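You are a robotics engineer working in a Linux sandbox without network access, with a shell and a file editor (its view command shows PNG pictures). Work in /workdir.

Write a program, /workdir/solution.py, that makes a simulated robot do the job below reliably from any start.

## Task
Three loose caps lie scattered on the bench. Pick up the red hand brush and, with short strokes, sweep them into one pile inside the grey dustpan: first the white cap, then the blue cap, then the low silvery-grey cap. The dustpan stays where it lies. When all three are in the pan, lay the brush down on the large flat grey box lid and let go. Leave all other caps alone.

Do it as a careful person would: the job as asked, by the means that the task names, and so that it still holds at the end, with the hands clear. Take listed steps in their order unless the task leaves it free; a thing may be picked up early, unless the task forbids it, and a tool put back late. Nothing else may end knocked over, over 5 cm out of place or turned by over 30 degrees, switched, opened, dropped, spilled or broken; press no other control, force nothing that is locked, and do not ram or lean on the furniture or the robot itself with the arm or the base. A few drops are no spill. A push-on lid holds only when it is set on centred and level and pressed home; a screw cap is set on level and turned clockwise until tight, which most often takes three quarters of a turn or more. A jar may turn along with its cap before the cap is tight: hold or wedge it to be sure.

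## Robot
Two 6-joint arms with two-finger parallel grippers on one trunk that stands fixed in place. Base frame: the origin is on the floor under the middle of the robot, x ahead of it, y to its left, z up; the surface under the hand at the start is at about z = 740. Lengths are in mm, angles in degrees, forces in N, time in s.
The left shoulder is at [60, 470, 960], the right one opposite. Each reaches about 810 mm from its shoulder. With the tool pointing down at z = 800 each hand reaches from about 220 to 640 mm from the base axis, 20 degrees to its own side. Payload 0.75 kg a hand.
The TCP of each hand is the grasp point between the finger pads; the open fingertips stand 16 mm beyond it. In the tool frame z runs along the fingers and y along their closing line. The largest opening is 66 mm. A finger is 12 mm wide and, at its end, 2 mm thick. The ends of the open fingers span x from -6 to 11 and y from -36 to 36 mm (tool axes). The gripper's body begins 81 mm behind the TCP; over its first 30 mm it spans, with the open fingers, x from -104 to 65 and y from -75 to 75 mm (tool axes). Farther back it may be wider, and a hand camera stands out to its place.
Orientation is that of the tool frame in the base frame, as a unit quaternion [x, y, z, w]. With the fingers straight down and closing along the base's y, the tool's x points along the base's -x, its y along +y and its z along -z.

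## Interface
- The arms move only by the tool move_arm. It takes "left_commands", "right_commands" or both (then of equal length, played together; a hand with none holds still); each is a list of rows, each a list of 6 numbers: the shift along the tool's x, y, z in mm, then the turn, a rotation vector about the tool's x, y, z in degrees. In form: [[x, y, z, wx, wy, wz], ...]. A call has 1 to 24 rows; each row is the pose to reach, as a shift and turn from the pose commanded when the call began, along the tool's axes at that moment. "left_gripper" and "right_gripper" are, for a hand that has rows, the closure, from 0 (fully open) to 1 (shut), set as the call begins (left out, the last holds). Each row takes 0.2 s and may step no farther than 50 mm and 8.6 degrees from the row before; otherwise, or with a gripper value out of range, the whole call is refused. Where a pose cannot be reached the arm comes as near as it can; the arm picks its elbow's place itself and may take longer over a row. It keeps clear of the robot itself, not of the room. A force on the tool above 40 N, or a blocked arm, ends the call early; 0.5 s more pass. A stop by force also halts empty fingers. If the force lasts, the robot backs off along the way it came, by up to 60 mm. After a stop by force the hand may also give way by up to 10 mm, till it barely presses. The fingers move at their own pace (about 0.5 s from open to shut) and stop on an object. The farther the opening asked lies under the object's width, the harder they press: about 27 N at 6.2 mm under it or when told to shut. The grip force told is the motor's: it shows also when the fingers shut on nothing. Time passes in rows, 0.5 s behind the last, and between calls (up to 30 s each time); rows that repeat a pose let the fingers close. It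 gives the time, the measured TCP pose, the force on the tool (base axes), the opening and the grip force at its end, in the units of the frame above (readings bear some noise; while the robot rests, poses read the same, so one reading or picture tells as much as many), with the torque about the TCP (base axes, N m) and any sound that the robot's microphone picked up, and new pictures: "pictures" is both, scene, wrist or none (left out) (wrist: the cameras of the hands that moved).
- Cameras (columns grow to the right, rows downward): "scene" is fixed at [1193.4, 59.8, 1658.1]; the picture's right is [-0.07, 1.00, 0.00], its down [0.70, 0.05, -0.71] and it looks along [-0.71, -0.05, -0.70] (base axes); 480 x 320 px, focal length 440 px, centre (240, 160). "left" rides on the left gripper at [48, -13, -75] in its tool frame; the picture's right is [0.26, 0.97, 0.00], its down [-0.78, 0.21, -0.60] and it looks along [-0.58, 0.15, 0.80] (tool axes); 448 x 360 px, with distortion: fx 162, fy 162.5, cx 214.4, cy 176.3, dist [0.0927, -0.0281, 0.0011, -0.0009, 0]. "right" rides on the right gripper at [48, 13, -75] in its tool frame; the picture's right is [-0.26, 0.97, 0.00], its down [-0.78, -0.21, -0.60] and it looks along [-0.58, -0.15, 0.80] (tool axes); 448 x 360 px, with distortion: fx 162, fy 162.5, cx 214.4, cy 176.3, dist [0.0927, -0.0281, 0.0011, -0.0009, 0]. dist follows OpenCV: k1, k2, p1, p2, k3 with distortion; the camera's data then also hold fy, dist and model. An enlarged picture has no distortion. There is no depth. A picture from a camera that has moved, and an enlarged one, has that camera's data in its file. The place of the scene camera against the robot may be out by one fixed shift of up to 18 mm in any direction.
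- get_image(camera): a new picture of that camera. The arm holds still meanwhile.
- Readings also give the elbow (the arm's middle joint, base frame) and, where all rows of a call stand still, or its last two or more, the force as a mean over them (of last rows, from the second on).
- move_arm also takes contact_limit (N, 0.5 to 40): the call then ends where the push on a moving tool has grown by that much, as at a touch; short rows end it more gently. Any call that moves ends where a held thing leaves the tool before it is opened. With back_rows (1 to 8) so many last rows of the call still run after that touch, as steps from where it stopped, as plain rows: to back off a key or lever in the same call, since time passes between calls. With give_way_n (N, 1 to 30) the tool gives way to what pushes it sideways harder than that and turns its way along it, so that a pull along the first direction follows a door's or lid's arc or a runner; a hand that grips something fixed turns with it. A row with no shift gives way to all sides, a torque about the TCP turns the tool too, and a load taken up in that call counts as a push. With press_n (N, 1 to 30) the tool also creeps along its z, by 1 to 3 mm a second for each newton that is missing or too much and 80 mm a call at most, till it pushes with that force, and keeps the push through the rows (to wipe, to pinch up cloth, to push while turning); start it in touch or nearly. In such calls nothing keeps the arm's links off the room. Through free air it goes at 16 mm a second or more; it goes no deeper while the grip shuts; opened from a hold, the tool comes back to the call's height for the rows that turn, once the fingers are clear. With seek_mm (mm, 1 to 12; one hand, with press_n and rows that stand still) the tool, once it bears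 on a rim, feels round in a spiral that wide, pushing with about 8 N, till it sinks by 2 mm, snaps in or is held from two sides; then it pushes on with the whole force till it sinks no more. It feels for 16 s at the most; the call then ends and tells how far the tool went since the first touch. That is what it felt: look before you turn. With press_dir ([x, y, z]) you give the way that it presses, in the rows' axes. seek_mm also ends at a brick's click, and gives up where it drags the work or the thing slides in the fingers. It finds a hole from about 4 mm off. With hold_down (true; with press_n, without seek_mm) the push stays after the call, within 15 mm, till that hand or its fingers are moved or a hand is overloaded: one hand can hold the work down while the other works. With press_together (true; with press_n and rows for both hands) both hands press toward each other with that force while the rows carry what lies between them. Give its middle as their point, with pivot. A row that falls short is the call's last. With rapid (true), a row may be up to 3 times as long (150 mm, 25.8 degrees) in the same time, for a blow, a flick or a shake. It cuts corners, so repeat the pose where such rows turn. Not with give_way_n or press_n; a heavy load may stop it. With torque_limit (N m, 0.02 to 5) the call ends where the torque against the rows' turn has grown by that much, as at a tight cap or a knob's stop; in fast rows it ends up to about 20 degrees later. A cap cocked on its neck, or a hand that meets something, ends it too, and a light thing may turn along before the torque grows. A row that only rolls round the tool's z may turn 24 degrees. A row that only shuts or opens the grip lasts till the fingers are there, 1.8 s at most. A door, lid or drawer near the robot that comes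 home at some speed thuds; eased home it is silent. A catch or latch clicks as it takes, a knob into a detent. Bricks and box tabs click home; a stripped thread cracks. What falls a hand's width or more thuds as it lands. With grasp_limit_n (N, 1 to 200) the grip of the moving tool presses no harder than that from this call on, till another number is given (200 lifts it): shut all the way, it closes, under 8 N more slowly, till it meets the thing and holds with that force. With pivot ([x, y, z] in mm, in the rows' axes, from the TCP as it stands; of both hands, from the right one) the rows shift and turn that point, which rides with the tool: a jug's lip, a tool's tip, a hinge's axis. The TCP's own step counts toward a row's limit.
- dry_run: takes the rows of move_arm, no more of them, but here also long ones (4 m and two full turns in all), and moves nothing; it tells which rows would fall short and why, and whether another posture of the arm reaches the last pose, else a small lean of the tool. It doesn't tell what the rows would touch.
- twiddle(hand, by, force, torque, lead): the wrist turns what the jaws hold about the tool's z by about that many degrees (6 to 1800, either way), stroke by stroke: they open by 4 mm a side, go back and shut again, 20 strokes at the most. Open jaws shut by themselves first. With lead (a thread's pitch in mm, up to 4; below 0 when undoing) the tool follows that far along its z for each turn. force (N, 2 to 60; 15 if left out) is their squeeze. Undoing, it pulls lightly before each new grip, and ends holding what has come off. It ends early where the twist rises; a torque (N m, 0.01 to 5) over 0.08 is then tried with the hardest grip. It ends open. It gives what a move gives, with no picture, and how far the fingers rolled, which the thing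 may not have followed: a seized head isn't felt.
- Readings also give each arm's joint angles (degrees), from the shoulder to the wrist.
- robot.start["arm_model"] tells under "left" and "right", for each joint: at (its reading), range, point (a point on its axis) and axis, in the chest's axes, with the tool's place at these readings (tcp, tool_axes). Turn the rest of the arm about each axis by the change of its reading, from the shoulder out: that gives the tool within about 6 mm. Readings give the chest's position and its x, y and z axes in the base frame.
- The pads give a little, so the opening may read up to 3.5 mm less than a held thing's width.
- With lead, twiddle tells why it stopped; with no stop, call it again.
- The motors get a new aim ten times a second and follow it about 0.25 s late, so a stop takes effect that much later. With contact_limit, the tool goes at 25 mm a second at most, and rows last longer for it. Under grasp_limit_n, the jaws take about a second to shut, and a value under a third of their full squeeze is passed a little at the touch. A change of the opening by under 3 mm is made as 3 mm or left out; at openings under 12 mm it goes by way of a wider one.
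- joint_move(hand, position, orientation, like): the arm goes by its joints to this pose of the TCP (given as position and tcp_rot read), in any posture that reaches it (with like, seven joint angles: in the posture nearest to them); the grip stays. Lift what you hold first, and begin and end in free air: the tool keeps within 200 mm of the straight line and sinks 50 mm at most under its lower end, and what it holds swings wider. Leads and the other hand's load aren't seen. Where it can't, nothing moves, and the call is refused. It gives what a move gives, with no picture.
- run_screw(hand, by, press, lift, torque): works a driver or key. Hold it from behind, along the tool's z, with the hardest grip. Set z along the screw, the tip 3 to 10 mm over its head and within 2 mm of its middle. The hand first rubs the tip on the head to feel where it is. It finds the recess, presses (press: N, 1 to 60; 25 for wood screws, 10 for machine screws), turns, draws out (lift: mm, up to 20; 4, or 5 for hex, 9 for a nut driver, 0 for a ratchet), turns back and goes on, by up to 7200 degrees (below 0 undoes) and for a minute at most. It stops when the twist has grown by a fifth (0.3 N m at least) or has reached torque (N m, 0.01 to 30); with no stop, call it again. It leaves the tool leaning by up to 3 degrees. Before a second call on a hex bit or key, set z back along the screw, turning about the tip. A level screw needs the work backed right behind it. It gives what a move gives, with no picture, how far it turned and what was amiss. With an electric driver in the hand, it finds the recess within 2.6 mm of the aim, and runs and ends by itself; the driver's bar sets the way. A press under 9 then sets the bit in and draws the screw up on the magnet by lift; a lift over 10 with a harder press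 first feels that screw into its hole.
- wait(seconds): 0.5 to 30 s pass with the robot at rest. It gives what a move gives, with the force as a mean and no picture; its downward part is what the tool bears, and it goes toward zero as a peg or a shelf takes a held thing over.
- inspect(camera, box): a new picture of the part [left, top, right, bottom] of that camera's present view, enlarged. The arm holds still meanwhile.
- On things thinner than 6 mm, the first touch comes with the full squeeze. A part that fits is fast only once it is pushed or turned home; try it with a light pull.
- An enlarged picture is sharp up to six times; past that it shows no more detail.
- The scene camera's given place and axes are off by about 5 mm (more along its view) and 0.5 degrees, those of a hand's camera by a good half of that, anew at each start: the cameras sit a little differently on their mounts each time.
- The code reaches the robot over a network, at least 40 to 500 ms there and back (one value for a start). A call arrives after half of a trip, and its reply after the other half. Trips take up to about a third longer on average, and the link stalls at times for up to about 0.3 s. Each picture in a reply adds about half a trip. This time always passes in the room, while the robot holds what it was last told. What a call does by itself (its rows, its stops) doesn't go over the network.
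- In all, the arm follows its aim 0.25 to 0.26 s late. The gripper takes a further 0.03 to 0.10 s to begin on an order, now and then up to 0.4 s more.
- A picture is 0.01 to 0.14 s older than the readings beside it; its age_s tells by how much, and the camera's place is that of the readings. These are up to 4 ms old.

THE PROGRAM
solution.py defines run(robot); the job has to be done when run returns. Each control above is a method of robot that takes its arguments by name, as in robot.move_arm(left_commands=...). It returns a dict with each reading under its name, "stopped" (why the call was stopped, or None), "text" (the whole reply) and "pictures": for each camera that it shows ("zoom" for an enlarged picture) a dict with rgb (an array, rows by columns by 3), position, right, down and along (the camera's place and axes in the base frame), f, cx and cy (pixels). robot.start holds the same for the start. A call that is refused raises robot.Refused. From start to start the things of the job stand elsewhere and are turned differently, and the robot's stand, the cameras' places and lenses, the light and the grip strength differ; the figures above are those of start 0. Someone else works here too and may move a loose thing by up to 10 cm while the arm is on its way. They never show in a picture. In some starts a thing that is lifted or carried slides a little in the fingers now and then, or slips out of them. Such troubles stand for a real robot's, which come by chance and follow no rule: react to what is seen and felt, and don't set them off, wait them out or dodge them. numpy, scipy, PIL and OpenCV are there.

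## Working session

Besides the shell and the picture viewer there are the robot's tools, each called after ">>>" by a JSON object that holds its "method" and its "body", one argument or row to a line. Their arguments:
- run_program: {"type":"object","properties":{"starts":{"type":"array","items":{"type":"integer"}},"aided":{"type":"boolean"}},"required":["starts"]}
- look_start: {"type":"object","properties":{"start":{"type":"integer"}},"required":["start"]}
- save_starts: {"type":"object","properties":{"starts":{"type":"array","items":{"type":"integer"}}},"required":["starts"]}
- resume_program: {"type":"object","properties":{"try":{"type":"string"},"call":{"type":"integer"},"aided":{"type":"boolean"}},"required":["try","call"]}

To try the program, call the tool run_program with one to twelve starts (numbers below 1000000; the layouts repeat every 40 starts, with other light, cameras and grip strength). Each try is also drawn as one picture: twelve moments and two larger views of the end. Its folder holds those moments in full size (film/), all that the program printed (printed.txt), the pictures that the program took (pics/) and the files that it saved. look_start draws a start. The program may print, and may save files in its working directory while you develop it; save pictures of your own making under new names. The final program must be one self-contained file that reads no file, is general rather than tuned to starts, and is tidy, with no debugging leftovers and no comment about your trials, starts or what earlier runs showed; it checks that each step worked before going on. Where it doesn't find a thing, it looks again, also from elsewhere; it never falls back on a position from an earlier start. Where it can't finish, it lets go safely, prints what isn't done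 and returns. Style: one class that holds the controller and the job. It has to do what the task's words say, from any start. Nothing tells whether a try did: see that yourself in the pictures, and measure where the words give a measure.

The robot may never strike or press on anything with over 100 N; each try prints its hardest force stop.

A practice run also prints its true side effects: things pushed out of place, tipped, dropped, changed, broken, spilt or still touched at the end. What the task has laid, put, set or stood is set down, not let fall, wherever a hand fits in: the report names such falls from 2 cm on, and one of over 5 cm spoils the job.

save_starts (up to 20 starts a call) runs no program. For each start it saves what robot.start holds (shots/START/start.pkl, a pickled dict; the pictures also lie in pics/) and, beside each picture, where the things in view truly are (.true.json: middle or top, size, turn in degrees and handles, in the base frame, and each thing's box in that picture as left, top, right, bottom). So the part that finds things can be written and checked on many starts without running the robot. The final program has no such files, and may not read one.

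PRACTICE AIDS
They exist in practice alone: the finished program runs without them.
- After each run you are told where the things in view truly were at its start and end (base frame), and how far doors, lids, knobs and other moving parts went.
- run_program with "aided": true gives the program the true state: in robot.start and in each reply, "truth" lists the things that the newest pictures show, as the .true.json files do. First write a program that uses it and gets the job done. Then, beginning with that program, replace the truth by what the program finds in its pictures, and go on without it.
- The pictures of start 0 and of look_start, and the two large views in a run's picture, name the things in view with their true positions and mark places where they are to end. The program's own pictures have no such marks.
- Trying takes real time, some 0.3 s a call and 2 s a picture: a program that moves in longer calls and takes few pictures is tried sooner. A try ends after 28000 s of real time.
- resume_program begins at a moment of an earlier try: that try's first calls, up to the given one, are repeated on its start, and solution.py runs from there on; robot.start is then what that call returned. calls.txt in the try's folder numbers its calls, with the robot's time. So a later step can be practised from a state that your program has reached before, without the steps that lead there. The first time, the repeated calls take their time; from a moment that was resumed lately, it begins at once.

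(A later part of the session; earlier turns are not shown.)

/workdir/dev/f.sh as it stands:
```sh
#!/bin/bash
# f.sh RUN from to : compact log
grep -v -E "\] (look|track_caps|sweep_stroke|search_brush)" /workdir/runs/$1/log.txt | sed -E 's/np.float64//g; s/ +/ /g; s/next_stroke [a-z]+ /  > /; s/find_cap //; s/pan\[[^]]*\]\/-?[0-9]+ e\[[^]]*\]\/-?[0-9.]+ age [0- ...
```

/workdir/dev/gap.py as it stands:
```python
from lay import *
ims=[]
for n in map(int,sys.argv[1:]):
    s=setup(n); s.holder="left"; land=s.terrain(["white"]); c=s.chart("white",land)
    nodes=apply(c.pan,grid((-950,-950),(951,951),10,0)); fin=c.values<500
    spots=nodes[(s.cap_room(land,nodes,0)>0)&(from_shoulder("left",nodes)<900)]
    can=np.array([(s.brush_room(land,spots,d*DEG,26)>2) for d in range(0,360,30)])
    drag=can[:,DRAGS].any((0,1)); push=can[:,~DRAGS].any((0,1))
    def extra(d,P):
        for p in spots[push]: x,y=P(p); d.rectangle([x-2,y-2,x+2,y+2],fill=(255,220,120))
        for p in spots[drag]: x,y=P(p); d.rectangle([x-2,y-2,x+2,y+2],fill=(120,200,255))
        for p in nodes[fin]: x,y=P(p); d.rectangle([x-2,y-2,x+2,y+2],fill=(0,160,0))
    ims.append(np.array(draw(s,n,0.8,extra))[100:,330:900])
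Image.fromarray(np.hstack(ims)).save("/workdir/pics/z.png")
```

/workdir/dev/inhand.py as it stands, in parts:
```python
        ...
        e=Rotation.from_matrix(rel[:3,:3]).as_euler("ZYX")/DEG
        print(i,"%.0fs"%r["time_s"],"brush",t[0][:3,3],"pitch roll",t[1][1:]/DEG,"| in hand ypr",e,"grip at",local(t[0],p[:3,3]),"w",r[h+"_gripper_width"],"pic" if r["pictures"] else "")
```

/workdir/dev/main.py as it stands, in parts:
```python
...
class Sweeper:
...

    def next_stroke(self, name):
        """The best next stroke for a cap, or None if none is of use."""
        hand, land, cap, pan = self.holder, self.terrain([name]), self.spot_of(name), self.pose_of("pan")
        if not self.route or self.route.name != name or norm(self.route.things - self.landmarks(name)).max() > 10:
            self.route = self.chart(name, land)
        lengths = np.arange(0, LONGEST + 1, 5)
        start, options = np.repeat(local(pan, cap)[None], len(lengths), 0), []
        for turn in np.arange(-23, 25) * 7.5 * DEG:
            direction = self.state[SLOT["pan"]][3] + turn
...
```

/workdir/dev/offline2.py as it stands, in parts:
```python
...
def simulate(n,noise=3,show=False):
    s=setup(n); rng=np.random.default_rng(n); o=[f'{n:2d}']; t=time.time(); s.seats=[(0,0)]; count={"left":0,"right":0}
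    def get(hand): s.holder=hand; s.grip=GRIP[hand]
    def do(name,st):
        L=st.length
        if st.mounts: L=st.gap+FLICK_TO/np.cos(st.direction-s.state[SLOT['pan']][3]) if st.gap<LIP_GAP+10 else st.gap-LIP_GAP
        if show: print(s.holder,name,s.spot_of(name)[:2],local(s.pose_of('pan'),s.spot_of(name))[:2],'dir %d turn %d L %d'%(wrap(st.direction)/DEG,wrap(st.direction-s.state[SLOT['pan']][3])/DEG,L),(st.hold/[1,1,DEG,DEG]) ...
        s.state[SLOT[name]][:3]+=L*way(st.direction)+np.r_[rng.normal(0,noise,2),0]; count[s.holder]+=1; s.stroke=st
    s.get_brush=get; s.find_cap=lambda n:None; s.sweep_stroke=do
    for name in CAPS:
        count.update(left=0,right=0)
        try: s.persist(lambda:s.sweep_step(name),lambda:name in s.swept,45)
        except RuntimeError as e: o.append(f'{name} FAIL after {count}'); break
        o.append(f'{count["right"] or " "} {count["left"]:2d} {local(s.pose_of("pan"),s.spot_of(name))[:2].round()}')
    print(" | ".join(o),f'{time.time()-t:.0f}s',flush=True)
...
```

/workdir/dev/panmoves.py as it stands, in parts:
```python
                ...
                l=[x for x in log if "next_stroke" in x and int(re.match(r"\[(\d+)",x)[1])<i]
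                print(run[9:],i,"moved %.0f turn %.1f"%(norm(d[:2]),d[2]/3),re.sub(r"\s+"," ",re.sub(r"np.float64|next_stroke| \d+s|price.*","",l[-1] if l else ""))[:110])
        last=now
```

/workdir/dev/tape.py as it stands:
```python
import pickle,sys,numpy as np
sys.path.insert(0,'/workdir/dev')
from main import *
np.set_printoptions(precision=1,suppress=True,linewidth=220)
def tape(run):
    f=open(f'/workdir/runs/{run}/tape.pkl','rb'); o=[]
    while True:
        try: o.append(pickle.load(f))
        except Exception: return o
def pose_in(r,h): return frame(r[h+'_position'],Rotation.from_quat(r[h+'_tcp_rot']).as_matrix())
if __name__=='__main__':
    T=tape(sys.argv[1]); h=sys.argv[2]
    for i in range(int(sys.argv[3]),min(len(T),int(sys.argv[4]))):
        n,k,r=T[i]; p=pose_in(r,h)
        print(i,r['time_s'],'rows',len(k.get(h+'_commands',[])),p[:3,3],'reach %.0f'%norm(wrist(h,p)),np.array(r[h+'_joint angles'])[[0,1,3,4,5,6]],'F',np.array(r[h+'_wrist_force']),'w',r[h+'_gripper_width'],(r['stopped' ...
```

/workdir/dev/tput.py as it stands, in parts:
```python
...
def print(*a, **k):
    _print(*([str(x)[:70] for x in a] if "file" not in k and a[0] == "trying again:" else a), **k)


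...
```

>>> {"method": "run_program", "body": {
  "starts": [280,281,282,285,286,287,288,289,291,292,293,294],
  "aided": true
}}

```text
start 280: the program ran to its end; ended at 572 s after 246 calls; force stops 0; side effects: none; picture: runs/056_start280/film.png
truly, at the start (base frame, mm): hand brush middle [350.0, -351.0, 779.0], turned -46.0 degrees; ribbed cap middle [607.0, -54.0, 753.0], turned -121.0 degrees; dustpan middle [494.0, 318.0, 772.0], turned -87.0 degrees; ribbed cap middle [436.0, -46.0, 753.0], turned 19.0 degrees; short-shot cap middle [331.0, 56.0, 748.0], turned 116.0 degrees; packing box lid middle [620.0, -324.0, 749.0], turned 85.0 degrees; left bench drawer middle [383.0, 100.0, 616.0], slid to 0.0 (shut 0.0, open 360.0)
truly, at the end (base frame, mm): hand brush middle [620.0, -313.0, 797.0], turned 100.0 degrees; ribbed cap middle [495.0, 296.0, 757.0], turned -113.0 degrees; dustpan middle [494.0, 318.0, 772.0], turned -87.0 degrees; ribbed cap middle [467.0, 246.0, 757.0], turned 19.0 degrees; short-shot cap middle [523.0, 233.0, 753.0], turned 115.0 degrees; packing box lid middle [620.0, -324.0, 749.0], turned 85.0 degrees; marker pen middle [540.0, -700.0, 749.0], turned -70.0 degrees
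truly, parts that move: left bench drawer slides from 0 (shut) to 360 (open) mm: 0 at the start, 0 to 0 on the way, 0 at the end; right bench drawer slides from 0 (shut) to 360 (open) mm: 0 at the start, 0 to 0 on the way, 0 at the end; mould cleaner spray button slides from 0 (shut) to 3 (open) mm: -0 at the start, -0 to -0 on the way, -0 at the end; mould release spray button slides from 0 (shut) to 3 (open) mm: -0 at the start, -0 to -0 on the way, -0 at the end; rust guard spray button slides from 0 (shut) to 3 (open) mm: -0 at the start, -0 to -0 on the way, -0 at the end
calls 246 swept 3 laid True wall 524

start 281: the program ran to its end; ended at 776 s after 323 calls; force stops 0; side effects: none; picture: runs/056_start281/film.png
truly, at the start (base frame, mm): hand brush middle [344.0, -335.0, 779.0], turned 6.0 degrees; ribbed cap middle [593.0, -17.0, 753.0], turned -41.0 degrees; dustpan middle [631.0, 334.0, 772.0], turned 136.0 degrees; ribbed cap middle [430.0, -25.0, 753.0], turned 61.0 degrees; short-shot cap middle [343.0, 98.0, 748.0], turned 144.0 degrees; packing box lid middle [640.0, -290.0, 749.0], turned -90.0 degrees; left bench drawer middle [383.0, 150.0, 616.0], slid to 0.0 (shut 0.0, open 360.0)
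truly, at the end (base frame, mm): hand brush middle [638.0, -288.0, 797.0], turned -117.0 degrees; ribbed cap middle [639.0, 340.0, 756.0], turned -76.0 degrees; dustpan middle [635.0, 330.0, 772.0], turned 137.0 degrees; ribbed cap middle [582.0, 341.0, 757.0], turned 69.0 degrees; short-shot cap middle [569.0, 397.0, 753.0], turned 137.0 degrees; packing box lid middle [640.0, -290.0, 749.0], turned -90.0 degrees; marker pen middle [540.0, -650.0, 749.0], turned -70.0 degrees
truly, parts that move: left bench drawer slides from 0 (shut) to 360 (open) mm: 0 at the start, 0 to 0 on the way, 0 at the end; right bench drawer slides from 0 (shut) to 360 (open) mm: 0 at the start, 0 to 0 on the way, 0 at the end; mould cleaner spray button slides from 0 (shut) to 3 (open) mm: -0 at the start, -0 to -0 on the way, -0 at the end
calls 323 swept 3 laid True wall 627

start 282: the program ran to its end; ended at 251 s after 78 calls; force stops 0; side effects: none; picture: runs/056_start282/film.png
truly, at the start (base frame, mm): hand brush middle [279.0, -293.0, 779.0], turned 63.0 degrees; ribbed cap middle [568.0, -47.0, 753.0], turned 175.0 degrees; dustpan middle [626.0, 219.0, 772.0], turned 151.0 degrees; ribbed cap middle [390.0, -55.0, 753.0], turned -3.0 degrees; short-shot cap middle [231.0, 39.0, 748.0], turned -165.0 degrees; packing box lid middle [555.0, -273.0, 749.0], turned -88.0 degrees
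truly, at the end (base frame, mm): hand brush middle [358.0, 342.0, 779.0], turned -108.0 degrees; ribbed cap middle [528.0, -24.0, 769.0], turned -139.0 degrees; dustpan middle [626.0, 219.0, 772.0], turned 151.0 degrees; ribbed cap middle [390.0, -55.0, 753.0], turned -3.0 degrees; short-shot cap middle [231.0, 39.0, 748.0], turned -165.0 degrees; packing box lid middle [555.0, -273.0, 749.0], turned -88.0 degrees; marker pen middle [490.0, -700.0, 749.0], turned -70.0 degrees
truly, parts that move: mould cleaner spray button slides from 0 (shut) to 3 (open) mm: -0 at the start, -0 to -0 on the way, -0 at the end; right bench drawer slides from 0 (shut) to 360 (open) mm: 0 at the start, 0 to 0 on the way, 0 at the end
stopping: the white cap isn't to be seen; not done: the white cap isn't in the pan, the blue cap isn't in the pan, the grey cap isn't in the pan, the brush isn't on the lid
calls 78 swept 0 laid False wall 247

start 285: the program ran to its end; ended at 1902 s after 857 calls; force stops 3, the hardest at 40 N; side effects: none; picture: runs/056_start285/film.png
truly, at the start (base frame, mm): hand brush middle [254.0, -257.0, 779.0], turned -87.0 degrees; ribbed cap middle [623.0, -106.0, 753.0], turned 93.0 degrees; dustpan middle [584.0, 315.0, 772.0], turned -33.0 degrees; ribbed cap middle [411.0, 12.0, 753.0], turned 108.0 degrees; short-shot cap middle [247.0, 86.0, 748.0], turned 105.0 degrees; packing box lid middle [480.0, -322.0, 749.0], turned 162.0 degrees
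truly, at the end (base frame, mm): hand brush middle [480.0, -323.0, 797.0], turned 177.0 degrees; ribbed cap middle [630.0, 323.0, 757.0], turned 124.0 degrees; dustpan middle [587.0, 315.0, 772.0], turned -33.0 degrees; ribbed cap middle [684.0, 349.0, 757.0], turned 103.0 degrees; short-shot cap middle [678.0, 292.0, 753.0], turned 109.0 degrees; packing box lid middle [480.0, -322.0, 749.0], turned 162.0 degrees; marker pen middle [490.0, -650.0, 749.0], turned -70.0 degrees; sponge middle [590.0, -640.0, 756.0]
truly, parts that move: right bench drawer slides from 0 (shut) to 360 (open) mm: 0 at the start, 0 to 0 on the way, 0 at the end; mould cleaner spray button slides from 0 (shut) to 3 (open) mm: -0 at the start, -0 to -0 on the way, -0 at the end; left bench drawer slides from 0 (shut) to 360 (open) mm: 0 at the start, 0 to 0 on the way, 0 at the end; power off button slides from 0 (shut) to 3 (open) mm: -0 at the start, -0 to -0 on the way, -0 at the end; power on button slides from 0 (shut) to 3 (open) mm: -0 at the start, -0 to -0 on the way, -0 at the end; emergency stop button slides from 0 (shut) to 6 (open) mm: 0 at the start, 0 to 0 on the way, 0 at the end
trying again: the brush left the hand
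trying again: stopped in row 8 (left hand): the force on the tool passed its limit a
trying again: the grip missed the brush
trying again: the grip missed the brush
trying again: stopped in row 8 (left hand): the force on the tool passed its limit a
trying again: stopped in row 8 (left hand): the force on the tool passed its limit a
trying again: the brush left the hand
trying again: the brush left the hand
calls 857 swept 3 laid True wall 1345

start 286: the program ran to its end; ended at 601 s after 186 calls; force stops 0; side effects: none; picture: runs/056_start286/film.png
truly, at the start (base frame, mm): hand brush middle [322.0, -199.0, 779.0], turned 41.0 degrees; ribbed cap middle [607.0, 80.0, 753.0], turned -39.0 degrees; dustpan middle [538.0, 385.0, 772.0], turned -23.0 degrees; ribbed cap middle [462.0, 77.0, 753.0], turned -147.0 degrees; short-shot cap middle [256.0, 123.0, 748.0], turned -10.0 degrees; packing box lid middle [597.0, -276.0, 749.0], turned -81.0 degrees; left bench drawer middle [383.0, 200.0, 616.0], slid to 0.0 (shut 0.0, open 360.0)
truly, at the end (base frame, mm): hand brush middle [592.0, -272.0, 797.0], turned 115.0 degrees; ribbed cap middle [549.0, 364.0, 757.0], turned -20.0 degrees; dustpan middle [537.0, 385.0, 772.0], turned -23.0 degrees; ribbed cap middle [600.0, 397.0, 757.0], turned -28.0 degrees; short-shot cap middle [600.0, 340.0, 753.0], turned 16.0 degrees; packing box lid middle [597.0, -276.0, 749.0], turned -81.0 degrees; marker pen middle [540.0, -600.0, 749.0], turned -70.0 degrees
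truly, parts that move: left bench drawer slides from 0 (shut) to 360 (open) mm: 0 at the start, 0 to 0 on the way, 0 at the end; right bench drawer slides from 0 (shut) to 360 (open) mm: 0 at the start, 0 to 0 on the way, 0 at the end; mould cleaner spray button slides from 0 (shut) to 3 (open) mm: -0 at the start, -0 to -0 on the way, -0 at the end; mould release spray button slides from 0 (shut) to 3 (open) mm: -0 at the start, -0 to -0 on the way, -0 at the end
calls 186 swept 3 laid True wall 536

start 287: the program ran to its end; ended at 689 s after 211 calls; force stops 0; side effects: none; picture: runs/056_start287/film.png
truly, at the start (base frame, mm): hand brush middle [361.0, -276.0, 779.0], turned 88.0 degrees; ribbed cap middle [588.0, -30.0, 753.0], turned 134.0 degrees; dustpan middle [506.0, 302.0, 772.0], turned 2.0 degrees; ribbed cap middle [434.0, 5.0, 753.0], turned 8.0 degrees; short-shot cap middle [346.0, 107.0, 748.0], turned 101.0 degrees; packing box lid middle [603.0, -290.0, 749.0], turned 92.0 degrees; left bench drawer middle [383.0, 150.0, 616.0], slid to 0.0 (shut 0.0, open 360.0)
truly, at the end (base frame, mm): hand brush middle [601.0, -284.0, 797.0], turned 108.0 degrees; ribbed cap middle [540.0, 290.0, 757.0], turned 125.0 degrees; dustpan middle [506.0, 302.0, 772.0], turned 2.0 degrees; ribbed cap middle [567.0, 236.0, 757.0], turned -17.0 degrees; short-shot cap middle [598.0, 284.0, 753.0], turned 118.0 degrees; packing box lid middle [603.0, -290.0, 749.0], turned 92.0 degrees; marker pen middle [540.0, -650.0, 749.0], turned -70.0 degrees
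truly, parts that move: left bench drawer slides from 0 (shut) to 360 (open) mm: 0 at the start, 0 to 0 on the way, 0 at the end; right bench drawer slides from 0 (shut) to 360 (open) mm: 0 at the start, 0 to 0 on the way, 0 at the end; mould cleaner spray button slides from 0 (shut) to 3 (open) mm: -0 at the start, -0 to -0 on the way, -0 at the end; rust guard spray button slides from 0 (shut) to 3 (open) mm: -0 at the start, -0 to -0 on the way, -0 at the end
calls 211 swept 3 laid True wall 580

start 288: the program ran to its end; ended at 371 s after 122 calls; force stops 0; side effects: none; picture: runs/056_start288/film.png
truly, at the start (base frame, mm): hand brush middle [288.0, -254.0, 779.0], turned -80.0 degrees; ribbed cap middle [618.0, 60.0, 753.0], turned -141.0 degrees; dustpan middle [520.0, 330.0, 772.0], turned -120.0 degrees; ribbed cap middle [354.0, 56.0, 753.0], turned -39.0 degrees; short-shot cap middle [249.0, 148.0, 748.0], turned -145.0 degrees; packing box lid middle [537.0, -287.0, 749.0], turned -89.0 degrees
truly, at the end (base frame, mm): hand brush middle [535.0, -280.0, 797.0], turned 108.0 degrees; ribbed cap middle [503.0, 317.0, 757.0], turned -141.0 degrees; dustpan middle [522.0, 335.0, 772.0], turned -119.0 degrees; ribbed cap middle [544.0, 257.0, 757.0], turned -68.0 degrees; short-shot cap middle [487.0, 262.0, 753.0], turned -140.0 degrees; packing box lid middle [537.0, -287.0, 749.0], turned -89.0 degrees; marker pen middle [440.0, -600.0, 749.0], turned -70.0 degrees; sponge middle [540.0, -590.0, 756.0]
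truly, parts that move: mould release spray button slides from 0 (shut) to 3 (open) mm: -0 at the start, -0 to -0 on the way, -0 at the end; mould cleaner spray button slides from 0 (shut) to 3 (open) mm: -0 at the start, -0 to -0 on the way, -0 at the end; rust guard spray button slides from 0 (shut) to 3 (open) mm: -0 at the start, -0 to -0 on the way, -0 at the end; power on button slides from 0 (shut) to 3 (open) mm: -0 at the start, -0 to -0 on the way, -0 at the end
calls 122 swept 3 laid True wall 344

start 289: the program ran to its end; ended at 488 s after 151 calls; force stops 0; side effects: none; picture: runs/056_start289/film.png
truly, at the start (base frame, mm): hand brush middle [307.0, -247.0, 779.0], turned 63.0 degrees; ribbed cap middle [596.0, -68.0, 753.0], turned -67.0 degrees; dustpan middle [627.0, 233.0, 772.0], turned 171.0 degrees; ribbed cap middle [411.0, -36.0, 753.0], turned -29.0 degrees; short-shot cap middle [246.0, 30.0, 748.0], turned -53.0 degrees; packing box lid middle [590.0, -340.0, 749.0], turned -90.0 degrees; left bench drawer middle [333.0, 100.0, 616.0], slid to 0.0 (shut 0.0, open 360.0)
truly, at the end (base frame, mm): hand brush middle [585.0, -336.0, 797.0], turned 105.0 degrees; ribbed cap middle [595.0, 246.0, 757.0], turned -61.0 degrees; dustpan middle [627.0, 233.0, 772.0], turned 171.0 degrees; ribbed cap middle [550.0, 187.0, 757.0], turned -53.0 degrees; short-shot cap middle [537.0, 242.0, 753.0], turned -106.0 degrees; packing box lid middle [590.0, -340.0, 749.0], turned -90.0 degrees; marker pen middle [490.0, -700.0, 749.0], turned -70.0 degrees
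truly, parts that move: left bench drawer slides from 0 (shut) to 360 (open) mm: 0 at the start, 0 to 0 on the way, 0 at the end; mould cleaner spray button slides from 0 (shut) to 3 (open) mm: -0 at the start, -0 to -0 on the way, -0 at the end; right bench drawer slides from 0 (shut) to 360 (open) mm: 0 at the start, 0 to 0 on the way, 0 at the end; mould release spray button slides from 0 (shut) to 3 (open) mm: -0 at the start, -0 to -0 on the way, -0 at the end; rust guard spray button slides from 0 (shut) to 3 (open) mm: -0 at the start, -0 to -0 on the way, -0 at the end
calls 151 swept 3 laid True wall 449

start 291: the program ran to its end; ended at 416 s after 145 calls; force stops 0; side effects: none; picture: runs/056_start291/film.png
truly, at the start (base frame, mm): hand brush middle [297.0, -315.0, 779.0], turned 58.0 degrees; ribbed cap middle [551.0, -90.0, 753.0], turned -48.0 degrees; dustpan middle [575.0, 255.0, 772.0], turned -81.0 degrees; ribbed cap middle [350.0, -40.0, 753.0], turned -90.0 degrees; short-shot cap middle [252.0, 51.0, 748.0], turned 11.0 degrees; packing box lid middle [540.0, -340.0, 749.0], turned -90.0 degrees
truly, at the end (base frame, mm): hand brush middle [539.0, -334.0, 797.0], turned 105.0 degrees; ribbed cap middle [578.0, 232.0, 757.0], turned -41.0 degrees; dustpan middle [574.0, 260.0, 772.0], turned -81.0 degrees; ribbed cap middle [630.0, 204.0, 757.0], turned -109.0 degrees; short-shot cap middle [581.0, 175.0, 753.0], turned 26.0 degrees; packing box lid middle [540.0, -340.0, 749.0], turned -90.0 degrees; marker pen middle [440.0, -700.0, 749.0], turned -70.0 degrees; sponge middle [540.0, -690.0, 756.0]
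truly, parts that move: mould cleaner spray button slides from 0 (shut) to 3 (open) mm: -0 at the start, -0 to -0 on the way, -0 at the end; power off button slides from 0 (shut) to 3 (open) mm: -0 at the start, -0 to -0 on the way, -0 at the end; mould release spray button slides from 0 (shut) to 3 (open) mm: -0 at the start, -0 to -0 on the way, -0 at the end; rust guard spray button slides from 0 (shut) to 3 (open) mm: -0 at the start, -0 to -0 on the way, -0 at the end
calls 145 swept 3 laid True wall 385

start 292: the program ran to its end; ended at 382 s after 119 calls; force stops 0; side effects: none; picture: runs/056_start292/film.png
truly, at the start (base frame, mm): hand brush middle [280.0, -231.0, 779.0], turned 87.0 degrees; ribbed cap middle [572.0, -49.0, 753.0], turned -113.0 degrees; dustpan middle [599.0, 289.0, 772.0], turned -129.0 degrees; ribbed cap middle [397.0, 16.0, 753.0], turned 35.0 degrees; short-shot cap middle [298.0, 108.0, 748.0], turned -88.0 degrees; packing box lid middle [557.0, -312.0, 749.0], turned -88.0 degrees
truly, at the end (base frame, mm): hand brush middle [554.0, -305.0, 797.0], turned 108.0 degrees; ribbed cap middle [582.0, 254.0, 757.0], turned -111.0 degrees; dustpan middle [599.0, 289.0, 772.0], turned -129.0 degrees; ribbed cap middle [622.0, 196.0, 757.0], turned -4.0 degrees; short-shot cap middle [566.0, 195.0, 753.0], turned -123.0 degrees; packing box lid middle [557.0, -312.0, 749.0], turned -88.0 degrees; marker pen middle [490.0, -650.0, 749.0], turned -70.0 degrees; sponge middle [590.0, -640.0, 756.0]
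truly, parts that move: right bench drawer slides from 0 (shut) to 360 (open) mm: 0 at the start, 0 to 0 on the way, 0 at the end; mould cleaner spray button slides from 0 (shut) to 3 (open) mm: -0 at the start, -0 to -0 on the way, -0 at the end; rust guard spray button slides from 0 (shut) to 3 (open) mm: -0 at the start, -0 to -0 on the way, -0 at the end
calls 119 swept 3 laid True wall 349

start 293: the program ran to its end; ended at 535 s after 177 calls; force stops 0; side effects: none; picture: runs/056_start293/film.png
truly, at the start (base frame, mm): hand brush middle [305.0, -335.0, 779.0], turned 44.0 degrees; ribbed cap middle [558.0, -62.0, 753.0], turned 141.0 degrees; dustpan middle [657.0, 264.0, 772.0], turned 101.0 degrees; ribbed cap middle [381.0, 7.0, 753.0], turned -102.0 degrees; short-shot cap middle [278.0, 104.0, 748.0], turned -67.0 degrees; packing box lid middle [565.0, -340.0, 749.0], turned -90.0 degrees
truly, at the end (base frame, mm): hand brush middle [559.0, -332.0, 797.0], turned 105.0 degrees; ribbed cap middle [666.0, 276.0, 757.0], turned 156.0 degrees; dustpan middle [661.0, 255.0, 772.0], turned 102.0 degrees; ribbed cap middle [636.0, 325.0, 757.0], turned -93.0 degrees; short-shot cap middle [687.0, 351.0, 753.0], turned -84.0 degrees; packing box lid middle [565.0, -340.0, 749.0], turned -90.0 degrees; marker pen middle [490.0, -650.0, 749.0], turned -70.0 degrees; sponge middle [590.0, -640.0, 756.0]
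truly, parts that move: right bench drawer slides from 0 (shut) to 360 (open) mm: 0 at the start, 0 to 0 on the way, 0 at the end; mould cleaner spray button slides from 0 (shut) to 3 (open) mm: -0 at the start, -0 to -0 on the way, -0 at the end; power on button slides from 0 (shut) to 3 (open) mm: -0 at the start, -0 to -0 on the way, -0 at the end
trying again: a pose was out of reach
calls 177 swept 3 laid True wall 502

start 294: the program ran to its end; ended at 783 s after 298 calls; force stops 0; side effects: none; picture: runs/056_start294/film.png
truly, at the start (base frame, mm): hand brush middle [468.0, -232.0, 779.0], turned 86.0 degrees; ribbed cap middle [704.0, 195.0, 753.0], turned -164.0 degrees; dustpan middle [620.0, 456.0, 772.0], turned 171.0 degrees; ribbed cap middle [450.0, 160.0, 753.0], turned -90.0 degrees; short-shot cap middle [271.0, 232.0, 748.0], turned -119.0 degrees; packing box lid middle [640.0, -140.0, 749.0], turned -90.0 degrees
truly, at the end (base frame, mm): hand brush middle [634.0, -139.0, 797.0], turned -119.0 degrees; ribbed cap middle [606.0, 449.0, 757.0], turned -174.0 degrees; dustpan middle [623.0, 457.0, 772.0], turned 171.0 degrees; ribbed cap middle [554.0, 412.0, 757.0], turned -95.0 degrees; short-shot cap middle [552.0, 469.0, 752.0], turned -161.0 degrees; packing box lid middle [640.0, -140.0, 749.0], turned -90.0 degrees; marker pen middle [540.0, -500.0, 749.0], turned -70.0 degrees
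truly, parts that move: right bench drawer slides from 0 (shut) to 360 (open) mm: 0 at the start, 0 to 0 on the way, 0 at the end; mould release spray button slides from 0 (shut) to 3 (open) mm: -0 at the start, -0 to -0 on the way, -0 at the end; mould cleaner spray button slides from 0 (shut) to 3 (open) mm: -0 at the start, -0 to -0 on the way, -0 at the end; left bench drawer slides from 0 (shut) to 360 (open) mm: 0 at the start, 0 to 0 on the way, 0 at the end
trying again: the brush isn't where it was
calls 298 swept 3 laid True wall 607
```

```bash
cd /workdir && dev/f.sh 056_start282 9 40; cd dev; python3 - <<'EOF'
from tape import *
T=tape("056_start282"); last=None
for i,(n,k,r) in enumerate(T):
    for t in r.get("truth",[]):
        if t["name"]=="ribbed cap" and t["centre"][0]>480:
            now=(np.round(t["centre"]).tolist(),round(t["tilt"]))
            if now!=last: print(i,now)
            last=now
EOF
```

```text
 offs [-1.1 -0.3 -0.2 3.4 0.1 1.2 -0.3 -0.2 -0.2 1.5 -0.3 -1 ]
[9] check_brush right True brush[279 -295]/63/r0/z0 e[0 -2]/0.1
[13] take right w 35.5 seat 0/0
[23] put brush[320 -140]/-90/r0/z0 e[3 3]/0.0
[25] check_brush left True brush[318 -146]/-90/r0/z-0 e[1 -3]/-0.3
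[31] settle -2/-2
[31] take left w 21.4 seat -2/-2
[32] white[569 -48] e[1 -1] seat -1/-0 w 21.4
[32]   > at [250.1 -262.2] dir 136 turn 165 L 115 hold [2 128 18 0] price 21.0
[65] raised the white cap isn't to be seen
[77] put brush[360 340]/-105/r0/z0 e[2 -2]/3.0
0 ([568.0, -47.0, 753.0], 0)
34 ([528.0, -24.0, 769.0], 90)
```

```bash
cd /workdir && for r in runs/05[1236]_*; do grep -E "next_stroke|find_cap" $r/log.txt | sed -E 's/np.float64//g; s/ +/ /g' | grep -A1 " 128\. " | sed -E "s/^\[([0-9]+) [0-9]+s\]/${r:10} \1/; s/pan\[.*OFF/OFF/; s/next_stroke//; s/find_cap//" | grep -v "^--" | cut -c1-130; done; cd dev; OMP_NUM_THREADS=1 python3 offline2.py 2v 2>&1 | cut -c1-140 | head -12
```

```text
tart243 32  white at [-223.4 -148.3] dir 141 turn 52 L 110.0 hold [ 2. 128. 18. 0.] price 14.0
tart243 35  white[551 -96] e[-4 -1] OFF along -94 side -1
tart243 35  white at [-213.5 -135.5] dir 141 turn 53 L 120.0 hold [ -2. 128. 18. 0.] price 13.4
tart243 50  white[527 -89] e[-2 -4] OFF along -97 side 10
tart257 35  white at [464.4 -1.5] dir 170 turn -120 L 120.0 hold [ -2. 128. 18. 0.] price 47.3
tart257 38  white[489 -11] e[-3 -3] OFF along -9 side 3
tart257 51  white at [ 226.8 -176. ] dir 117 turn -172 L 120.0 hold [ 0. 128. 28. 0.] price 31.8
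tart257 55  white[294 231] e[-10 -5] OFF along -6 side 10
tart257 55  white at [ 116.8 -197.5] dir 102 turn 172 L 100.0 hold [ 0. 128. 28. 0.] price 26.0
tart257 61  white[264 333] e[-14 -2] OFF along 6 side 7
tart257 61  white at [ 11.2 -191.2] dir 80 turn 150 L 85.0 hold [ -0. 128. 28. 0.] price 20.3
tart257 66  white[276 412] e[-13 -7] OFF along -5 side 2
tart257 122  blue at [ 237.7 -183.6] dir 110 turn -180 L 110.0 hold [ 0. 128. 28. 0.] price 33.1
tart257 126  blue[313 237] e[-10 0] OFF along 9 side -2
tart257 126  blue at [ 118.1 -178. ] dir 132 turn -158 L 75.0 hold [ 0. 128. 28. 0.] price 28.0
tart257 133  blue[263 286] e[-9 -1] OFF along -5 side 4
tart257 133  blue at [ 54.7 -207.8] dir 87 turn 157 L 120.0 hold [ -2. 128. 18. 0.] price 23.2
tart257 136  blue[273 402] e[-8 2] OFF along -4 side -5
tart257 158  grey at [ 175.1 -217.3] dir 95 turn 165 L 110.0 hold [ 0. 128. 28. 0.] price 28.9
tart257 163  grey[287 279] e[-7 1] OFF along 1 side 1
tart257 163  grey at [ 68.7 -188. ] dir 95 turn 165 L 120.0 hold [ 0. 128. 28. 0.] price 23.7
tart257 168  grey[278 399] e[-5 0] OFF along -0 side -1
tart258 33  white at [196.6 337.9] dir 134 turn -52 L 120.0 hold [ -2. 128. 18. 0.] price 52.5
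tart258 36  white[493 -13] e[ 0 -5] OFF along -27 side 10
tart258 47  white at [393.4 63.6] dir 105 turn -82 L 105.0 hold [ 0. 128. 28. 0.] price 38.7
tart258 51  white[311 275] e[-1 -5] OFF along -0 side 2
tart258 51  white at [409.3 -40.1] dir 82 turn -105 L 120.0 hold [ 0. 128. 18. 0.] price 33.3
tart258 54  white[324 386] e[-2 -3] OFF along -8 side 2
tart258 161  blue at [381.1 104.5] dir 105 turn -82 L 120.0 hold [ 2. 128. 28. 0.] price 41.7
tart258 182  blue[330 259] e[8 6] OFF along 6 side -4
tart258 182  blue at [393.8 -20.5] dir 82 turn -105 L 120.0 hold [ 0. 128. 18. 0.] price 33.2
tart258 202  blue[326 256] e[4 3] OFF along -4 side 3
tart258 202  blue at [398.2 -18.8] dir 75 turn -112 L 120.0 hold [ 0. 128. 28. 0.] price 33.2
tart258 205  blue[352 368] e[ 0 -3] OFF along -5 side 4
tart258 293  grey at [412.8 8.5] dir 82 turn -105 L 120.0 hold [ 0. 128. 18. 0.] price 36.1
tart258 313  grey[300 225] e[-2 3] OFF along 1 side 13
tart258 313  grey at [424.8 4.6] dir 90 turn -98 L 120.0 hold [ 0. 128. 18. 0.] price 36.3
tart258 316  grey[298 346] e[1 4] OFF along 0 side 3
tart266 104  grey at [ 80. -471.1] dir 40 turn 90 L 120.0 hold [ 2. 128. 18. 0.] price 25.8
tart266 107  grey[338 217] e[-4 7] OFF along 0 side -10
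tart267 33  white at [ 74.8 -431.3] dir 134 turn 113 L 120.0 hold [ 2. 128. 18. 0.] price 23.7
tart267 36  white[494 74] e[-4 -1] OFF along 10 side 8
tart275 15  white at [-64.1 372.5] dir 100 turn -60 L 120.0 hold [ 1. 128. 18. 0.] price 25.7
tart275 40  white[571 -14] e[ 2 -4] OFF along -8 side -0
tart275 169  grey at [-13.3 -64.5] dir 168 turn 7 L 110.0 hold [ -2. 128. 28. 0.] price 8.7
tart275 172  grey[613 311] e[ 5 -4] OFF along -30 side 5
tart278 34  white at [-185.9 82.6] dir 93 turn -22 L 115.0 hold [ 1. 128. 18. 0.] price 15.7
tart278 37  white[588 36] e[ -4 -12] OFF along -20 side -1
tart278 127  grey at [140.7 317.9] dir -49 turn -165 L 115.0 hold [ 1. 128. 18. 0.] price 22.7
tart278 130  grey[311 46] e[ 4 -6] OFF along -2 side -0
tart279 54  white at [ 55.4 -231.2] dir 97 turn 158 L 120.0 hold [ 0. 128. 18. 0.] price 21.3
tart279 58  white[275 460] e[ 0 -6] OFF along -22 side 2
tart279 104  blue at [ 64.7 -206.9] dir 104 turn 165 L 120.0 hold [ 0. 128. 18. 0.] price 20.6
tart279 109  blue[286 471] e[0 3] OFF along -12 side 2
tart279 136  grey at [ 23.8 -238.5] dir 75 turn 135 L 105.0 hold [ -0. 128. 18. 0.] price 26.2
tart279 140  grey[300 468] e[ 3 -3] OFF along -20 side -9
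tart282 32  white at [ 250.1 -262.2] dir 136 turn 165 L 115.0 hold [ 2. 128. 18. 0.] price 21.0
tart282 65  raised the white cap isn't to be seen
tart285 88  white at [-46.3 84.4] dir 56 turn -90 L 55.0 hold [ 1. 128. 18. 0.] price 29.2
tart285 91  white[740 167] e[ 1 -5] OFF along -1 side 10
tart285 131  white at [-17.8 -70.4] dir -176 turn 38 L 110.0 hold [ 2. 128. 18. 0.] price 9.5
tart285 136  white[799 264] e[ 3 -10] OFF along -127 side -1
tart285 136  white at [-29.9 -80.9] dir -131 turn 82 L 15.0 hold [ -1. 128. 18. 0.] price 33.1
tart285 139  white[791 262] e[ 3 -6] OFF along -8 side -4
tart285 139  white at [-25.6 -74.4] dir -131 turn 82 L 15.0 hold [ -1. 128. 18. 0.] price 27.3
tart285 142  white[783 243] e[ 2 -6] OFF along 4 side 7
tart285 163  white at [-17.9 -71.8] dir -176 turn 38 L 115.0 hold [ 2. 128. 18. 0.] price 9.5
tart285 179  white[784 266] e[ 0 -6] OFF along -117 side -0
tart285 187  white at [-19.6 -73.6] dir -177 turn 38 L 115.0 hold [ 2. 128. 18. 0.] price 11.2
tart285 192  white[793 262] e[ -3 -10] OFF along -124 side 3
tart285 192  white at [-27.8 -77.1] dir -124 turn 90 L 15.0 hold [ -1. 128. 18. 0.] price 33.5
tart285 195  white[785 250] e[ 0 -7] OFF along -0 side 0
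tart285 217  white at [-17.5 -85.6] dir -176 turn 38 L 115.0 hold [ 2. 128. 18. 0.] price 12.1
tart285 239  white[784 277] e[ 3 -7] OFF along -110 side -1
tart285 246  white at [-10.9 -84.5] dir -176 turn 38 L 105.0 hold [ 2. 128. 18. 0.] price 13.7
tart285 253  white[790 273] e[ 5 -11] OFF along -111 side 3
tart285 253  white at [-15.9 -86.6] dir -177 turn 38 L 115.0 hold [ 2. 128. 18. 0.] price 15.1
tart285 256  white[716 258] e[ 22 -20] OFF along -41 side 11
tart285 468  blue at [-36.2 81.4] dir 56 turn -90 L 75.0 hold [ 1. 128. 18. 0.] price 30.2
tart285 471  blue[747 192] e[ 1 -5] OFF along -0 side 8
tart285 695  grey at [-25.7 68.4] dir 64 turn -82 L 15.0 hold [ 1. 128. 18. 0.] price 19.2
tart285 698  grey[718 161] e[ 0 -4] OFF along 4 side 2
tart285 779  grey at [ 39.9 -33.4] dir 176 turn 30 L 45.0 hold [ 2. 128. 28. 0.] price 8.5
tart285 782  grey[693 272] e[ 1 -7] OFF along -24 side -4
tart287 64  white at [-14.9 67.9] dir 144 turn -38 L 110.0 hold [ 2. 128. 18. 0.] price 8.4
tart287 70  white[709 228] e[ 11 -10] OFF along -114 side 1
tart287 72  white at [-17.1 72.4] dir 144 turn -38 L 115.0 hold [ 2. 128. 28. 0.] price 9.5
tart287 75  white[636 282] e[ 12 -12] OFF along -24 side -1
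tart287 120  blue at [-20.7 76. ] dir 137 turn -45 L 55.0 hold [ 2. 128. 18. 0.] price 9.5
tart287 123  blue[711 227] e[ 9 -11] OFF along -51 side -6
tart287 123  blue at [-20.6 69.4] dir 144 turn -38 L 50.0 hold [ 2. 128. 28. 0.] price 9.8
tart287 128  blue[684 249] e[ 9 -12] OFF along -15 side -2
tart287 170  grey at [-20.4 68.3] dir 137 turn -45 L 80.0 hold [ 2. 128. 18. 0.] price 9.0
tart287 173  grey[663 274] e[ 8 -9] OFF along -14 side 1
tart289 31  white at [ 190.4 -304.9] dir 140 turn 150 L 120.0 hold [ 2. 128. 18. 0.] price 21.8
tart289 36  white[582 -62] e[-1 -4] OFF along -108 side 5
tart289 36  white at [ 179.4 -300.5] dir 133 turn 142 L 120.0 hold [ 2. 128. 18. 0.] price 20.8
tart289 40  white[519 2] e[-2 -4] OFF along -29 side 3
left white [568. -47.] [ 248.9 -261.3] dir 135 turn 165 L 120 [  1.7 128.   18.    0. ] False 21.1
left white [482.2  34.8] [ 134.2 -231.3] dir 128 turn 157 L 115 [  1. 120.  25. -28.] False 14.7
left white [409.4 117.5] [  30.4 -194.3] dir 128 turn 157 L 75 [  1. 120.  25.   0.] False 12.0
left white [368.1 179.6] [ -35.8 -160. ] dir 105 turn 134 L 120 [ -1. 120.  25. -14.] False 9.9
left white [334.1 297.3] [-122.6  -73.6] dir 0 turn 30 L 95 [ -1.  60.   3. -14.] False 6.5
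left white [429.9 297.3] [-38.8 -27.1] dir -29 turn 0 L 25 [ 1. 92.  3.  0.] True 4.8
left white [455.4 283.8] [-10.  -26.5] dir -6 turn 22 L 70 [ 1. 92.  3.  0.] False 3.2
left white [524.  273.5] [55.  -2.3] dir -29 turn 0 L 90 [-1. 60.  3.  0.] False 1.6
left blue [390. -55.] [  97.1 -354.5] dir 53 turn 82 L 65 [  1. 120.  25. -28.] False 15.4
left blue [430.3  -4.6] [ 107.9 -290.9] dir 105 turn 134 L 110 [  1.  60.   3. -14.] False 12.9
left blue [400.4  98.5] [  31.7 -215.3] dir 121 turn 150 L 90 [ -1.  25.   3. -14.] False 11.0
left blue [356.5 176.2] [ -44.3 -168.6] dir 98 turn 127 L 85 [ -1. 120.  25. -14.] False 9.3
```

```bash
cd /workdir && grep -E "raised|STOPPED|find_brush|put |take " runs/056_start285/log.txt | sed -E 's/np.float64//g; s/ +/ /g; s/ [0-9]+s\]/]/; s/take left w 21.. seat/t/; s/brush\[/[/' | cut -c1-70 | awk '{printf "%s | ", $0} END {print ""}' | fold -w 2000 | cut -c1-3500
```

```text
[13] take right w 35.4 seat 0/0 | [28] put [380 -80]/-15/r0/z0 e[-6 2]/-2.0 | [37] t 1/2 | [55] put [560 20]/-30/r0/z0 e[-5 0]/-0.0 | [62] t 1/4 | [80] put [580 40]/-15/r0/z0 e[-1 -4]/0.0 | [87] t 2/4 | [110] put [360 180]/75/r0/z0 e[ 1 -10]/-1.0 | [117] t 3/4 | [152] put [540 20]/0/r0/z0 e[ 0 -5]/0.0 | [159] t 3/4 | [177] put [520 60]/-15/r0/z0 e[-3 -6]/0.0 | [187] t 3/6 | [206] put [540 20]/0/r0/z0 e[-6 -7]/0.0 | [213] t 3/4 | [237] put [540 20]/0/r0/z0 e[-3 -8]/0.0 | [246] t 2/4 | [268] put [540 20]/0/r0/z0 e[-12 -9]/0.0 | [275] t 4/6 | [287] put [380 260]/-75/r0/z0 e[-3 -1]/1.0 | [294] t 3/8 | [308] put [360 180]/75/r0/z0 e[ -4 -13]/1.0 | [315] t 4/6 | [331] put [380 80]/-75/r0/z0 e[-3 -4]/1.0 | [338] t 2/6 | [354] put [520 0]/-75/r0/z0 e[-4 -2]/-0.0 | [361] t 2/4 | [374] put [540 0]/-45/r0/z0 e[-4 -3]/0.0 | [381] t 1/2 | [398] put [580 20]/-45/r0/z0 e[-3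 -6]/0.0 | [405] t 2/4 | [423] put [420 80]/0/r0/z0 e[-5 -6]/0.0 | [430] t 3/6 | [443] put [540 20]/-60/r0/z0 e[-6 -3]/0.0 | [450] t 4/6 | [461] put [440 100]/-15/r0/z0 e[ 1 -6]/0.0 | [468] t 3/6 | [485] put [580 40]/-15/r0/z0 e[-7 -5]/0.0 | [492] t 3/4 | [505] put [580 40]/-30/r0/z0 e[-5 -6]/-0.0 | [512] t 1/2 | [525] put [580 20]/-45/r0/z0 e[-4 -2]/1.0 | [532] t 4/8 | [552] put [400 40]/30/r0/z0 e[ -4 -11]/0.0 | [559] t 5/8 | [572] put [540 20]/0/r0/z0 e[ 0 -3]/0.0 | [579] t 2/4 | [592] put [380 40]/-135/r0/z0 e[-3 -6]/0.0 | [599] t 1/2 | [614] put [400 20]/-120/r0/z0 e[ 0 -8]/2.0 | [621] t 3/6 | [635] put [420 120]/-15/r0/z0 e[-3 -9]/0.0 | [643] t 4/8 | [658] put [580 40]/-45/r0/z0 e[-7 -2]/0.0 | [665] t 2/4 | [678] put [380 240]/-75/r0/z0 e[ 0 -7]/-0.0 | [685] t 3/6 |  STOPPED 703 stopped in row 6 (left hand): the held thing left  | [703] put raised the brush left the hand | [705] find_brush [331 160]/3/r180/z69 e[-1 -3]/-0.1 |  STOPPED 709 stopped in row 8 (left hand): the force on the too | [711] find_brush [337 156]/3/r180/z69 e[ 1 -6]/-0.2 | [719] find_brush [335 159]/3/r-90/z17 e[ 0 -45]/-2.6 | [731] fi
nd_brush [324 301]/3/r90/z17 e[-5 60]/1.3 | [739] find_brush [332 225]/4/r180/z70 e[ 1 -7]/-1.8 |  STOPPED 742 stopped in row 8 (left hand): the force on the too | [744] find_brush [338 226]/5/r180/z69 e[ 2 -6]/0.1 |  STOPPED 748 stopped in row 8 (left hand): the force on the too | [750] find_brush [343 223]/5/r180/z69 e[ 1 -5]/-0.5 |  STOPPED 756 stopped in row 5 (left hand): the held thing left  | [758] find_brush [345 225]/6/r180/z69 e[ 4 -3]/0.4 |  STOPPED 767 stopped in row 7 (left hand): the held thing left  | [769] find_brush [321 120]/-106/r0/z-1 e[ 0 -2]/-0.7 | [777] t 4/8 | [795] put [580 40]/-15/r0/z0 e[-6 -6]/0.0 | [802] t 3/4 | [814] put [420 80]/0/r0/z0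 e[-5 -7]/0.0 | [822] t 2/4 | [833] put [400 -20]/0/r0/z0 e[-9 -6]/0.0 | [841] take right w 32.7 seat 0/0 | [853] put [ 477 -325]/176/r0/z18 e[-3 -2]/-0.6 | [855] find_brush [ 480 -325]/177/r0/z17 e[ 0 -2]/-0.1 | 
```

```bash
cd /workdir/dev && python3 inhand.py 056_start285 left 287 296 | sed -E 's/ +/ /g; s/pitch roll//; s/in hand//' | cut -c1-130; echo;  python3 inhand.py 056_start285 left 686 704 | sed -E 's/ +/ /g; s/pitch roll//; s/in hand//' | cut -c1-130; python3 tape.py 056_start285 left 707 710 | sed -E 's/ +/ /g'; python3 tape.py 056_start285 left 741 743 | sed -E 's/ +/ /g'
```

```text
287 660s brush [383. 261. 740.]  [0. 0.1] |  ypr [-0.7 -5.4 -0.4] grip at [-33.7 4.6 124.2] w 65.9 
288 664s brush [383. 261. 740.]  [0. 0.1] |  ypr [100.8 9.1 -39. ] grip at [-20.4 -19.7 236.3] w 65.9 pic
289 668s brush [383. 261. 740.]  [0. 0.1] |  ypr [ 0.3 -6.8 0. ] grip at [-38.5 -0.8 122.2] w 65.9 
290 669s brush [383. 261. 740.]  [0. 0.1] |  ypr [-0.6 -6.9 0.2] grip at [-38.9 -2.2 63. ] w 65.9 
291 671s brush [382. 261. 740.]  [0. 0.] |  ypr [ 0.2 -6.9 0.1] grip at [-38.7 -0.9 62.8] w 21.6 
292 673s brush [384. 261.2 864. ]  [0.2 0. ] |  ypr [-0.1 -7. 0.1] grip at [-38.3 -2.3 63.8] w 21.6 
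293 674s brush [383.1 270.9 858.6]  [10.2 1.3] |  ypr [-0. 3.1 1.3] grip at [-39.8 -2.2 63.9] w 21.9 
294 675s brush [383.1 270.9 858.6]  [10.2 1.3] |  ypr [-0. 3.1 1.3] grip at [-39.7 -2.1 64. ] w 21.6 pic
295 677s brush [661.8 452.3 838.1]  [ 3.7 -0. ] |  ypr [0.1 3.3 0.1] grip at [-42.2 -7.4 65.4] w 21.6 pic

686 1464s brush [520.8 41.1 842.1]  [2.9 1.2] |  ypr [-0.1 2.3 1.2] grip at [-43.6 -6.7 62.3] w 21.6 pic
687 1467s brush [591.7 75.7 747.1]  [ 3. -0.6] |  ypr [ 0.2 2.4 -0.1] grip at [-42.7 -5.8 63.4] w 21.6 
688 1470s brush [724.8 308.2 837. ]  [2.5 0. ] |  ypr [-0.1 2.5 0.1] grip at [-43.2 -7.3 64.8] w 21.6 pic
689 1476s brush [521.8 82.4 875.8]  [22.6 30.1] |  ypr [-0.2 3. 0.3] grip at [-46.4 -8.3 67.9] w 21.6 pic
690 1480s brush [624.5 153.4 797.9]  [22.6 30.2] |  ypr [ 0.2 3.2 -0.2] grip at [-46.1 -8. 68.5] w 21.6 
691 1485s brush [582. 397.8 928.7]  [16.4 -3.2] |  ypr [ 0.6 2.3 -3.3] grip at [-50.4 -9.3 62.2] w 21.6 pic
692 1488s brush [595.3 72.2 886.9]  [ 21.6 -31. ] |  ypr [-0.1 2.9 -0.4] grip at [-51.6 -5.8 57.1] w 21.6 pic
693 1490s brush [608.8 64.5 799.9]  [ 22.3 -30.5] |  ypr [-0.3 2.7 0. ] grip at [-51.3 -5.8 57.2] w 21.6 
694 1491s brush [598.6 102.7 794.9]  [ 22.6 -30.2] |  ypr [0.1 2.6 0.1] grip at [-51.4 -6.3 57.8] w 21.6 
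695 1494s brush [579.6 370.3 871.7]  [17. -1.2] |  ypr [ 0.2 2.7 -1.2] grip at [-49.8 -8.9 62.6] w 21.6 pic
696 1498s brush [628.9 253.5 876.1]  [19. 0.] |  ypr [ 0.2 2.6 -0.7] grip at [-42. -6.8 65.5] w 21.6 pic
697 1501s brush [651. 261.4 789.1]  [18.8 -0. ] |  ypr [ 0.2 3. -0. ] grip at [-42.3 -6.3 65.3] w 21.6 
698 1504s brush [741.6 411.9 901.1]  [3.4 0.6] |  ypr [0.2 2.6 0.4] grip at [-42.4 -7.7 65. ] w 21.6 pic
699 1509s brush [623.3 99.5 881.3]  [ 22.5 -31.5] |  ypr [-0.2 2.9 -0.8] grip at [-52.5 -5.9 57.6] w 21.6 pic
700 1513s brush [597.6 202. 808.9]  [ 21.9 -30.6] |  ypr [-0.2 2.7 -0.2] grip at [-51.7 -5.3 58. ] w 21.6 
701 1516s brush [606. 418.3 862.6]  [21. -2.5] |  ypr [ 0.3 6.8 -2.5] grip at [-52.6 -9.3 69.4] w 21.6 pic
702 1519s brush [410.5 90.6 851.2]  [14.1 -0.5] |  ypr [ 0.6 6.9 -0.4] grip at [-53.8 -8.2 67.3] w 21.6 
703 1521s brush [334.3 162.6 808.9]  [ 3.4 180.7] |  ypr [ 3.2 -3.2 -179. ] grip at [ 33.7 84.9 -53.6] w 0.0 
707 1534.1 rows 6 [245.8 28.1 980.4] reach 560 [ 80.8 38.8 56.1 -35.9 105.7 118.1] F [-2.9 23.4 -3.8] w 65.9 
708 1539.3 rows 22 [220.3 167.2 855.8] reach 416 [ 49.8 23.8 104.4 21.9 77.2 36.8] F [-0.4 -0.6 4.7] w 43.7 
709 1541.4 rows 8 [224.8 157.4 779.3] reach 417 [ 49.8 34.2 104.3 24.5 66.4 30.5] F [-1.4 -0.5 2.7] w 43.7 stopped in row 8 (
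741 1629.4 rows 17 [222.1 230.7 856.7] reach 374 [ 42.6 17.6 115.2 20. 75.5 29.9] F [ 2. -2.5 5.7] w 44.0 
742 1631.6 rows 8 [227.9 213.1 776. ] reach 373 [ 43.6 29.4 115.2 23.7 61.1 21.5] F [ 0.8 -4.8 -0.5] w 44.0 stopped in row 8 (
```

```bash
cd /workdir/dev && wc -l lay.py gap.py offline2.py && cat lay.py | head -40 && python3 lay.py 4 37 10 31 33 5
```

```text
  27 lay.py
  14 gap.py
  18 offline2.py
  59 total
from offline import *
from PIL import Image, ImageDraw
def draw(s, n, S=0.42, extra=None):
    W, H = int(1250*S), int(900*S); im = Image.new("RGB", (W, H), "white"); d = ImageDraw.Draw(im)
    P = lambda p: ((p[1] + 550) * S, (p[0]) * S)
    b = s.spot_of("bench")
    d.polygon([P((b[0], -550)), P((b[0], b[1])), P((b[0]+715, b[1])), P((b[0]+715, -550))], fill=(225,225,225))
    d.polygon([P((0,-550)),P((0,600)),P((175,600)),P((175,-550))], fill=(120,120,120))
    def box(pose, x0,x1,y0,y1,c): d.polygon([P(p) for p in apply(pose, [(x0,y0,0),(x1,y0,0),(x1,y1,0),(x0,y1,0)])], fill=c, outline="black")
    box(s.pose_of("lid"), -159,159,-119,119,(190,190,200)); pan=s.pose_of("pan")
    box(pan,0,219,-122,122,(170,170,170)); box(pan,0,46,-122,122,(90,90,90)); box(pan,219,343,-12,12,(170,170,170))
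    box(s.pose_of("brush"),-142,142,-11,11,"red"); box(s.pose_of("brush"),-28,142,-18,18,"red")
    for k,c in zip(CAPS,("white","blue","grey")):
        x,y=P(s.spot_of(k)); d.ellipse([x-29*S,y-29*S,x+29*S,y+29*S],fill=c,outline="black")
    for h in SIDE:
        x,y=P(shoulder(h))
        for r in (590,850): d.ellipse([x-r*S,y-r*S,x+r*S,y+r*S],outline="green" if h=="left" else "orange")
    d.text((5,5),str(n),fill="yellow")
    if extra: extra(d,P)
    return im
if __name__=="__main__":
    ns=[int(a) for a in sys.argv[1:]]; ims=[draw(setup(n),n) for n in ns]; w,h=ims[0].size
    o=Image.new("RGB",(3*w,h*((len(ns)+2)//3)),"white")
    for i,im in enumerate(ims): o.paste(im,(i%3*w,i//3*h))
    o.save("/workdir/pics/z.png")
    for n in ns:
        s=setup(n); print(n,"pan",s.state[SLOT["pan"]][[0,1]],round(wrap(s.state[SLOT["pan"]][3])/DEG),"bench",s.spot_of("bench")[:2],*[s.spot_of(k)[:2] for k in CAPS])
4 pan [652.5 444.4] -118 bench [226. 496.] [526. -41.] [400.  10.] [264.  94.]
37 pan [649.4 301.1] -136 bench [184. 412.] [ 619. -124.] [ 402. -101.] [263. -11.]
10 pan [728.3 466. ] -121 bench [226. 480.] [593.  33.] [450.  10.] [345. 107.]
31 pan [611.7 435.8] -102 bench [178. 444.] [ 636. -111.] [400. -40.] [225.  39.]
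33 pan [633.9 548.8] -95 bench [230. 556.] [615.  75.] [430.  73.] [397. 164.]
5 pan [727.8 221.6] 147 bench [182. 520.] [ 623. -106.] [411.  12.] [247.  86.]
```

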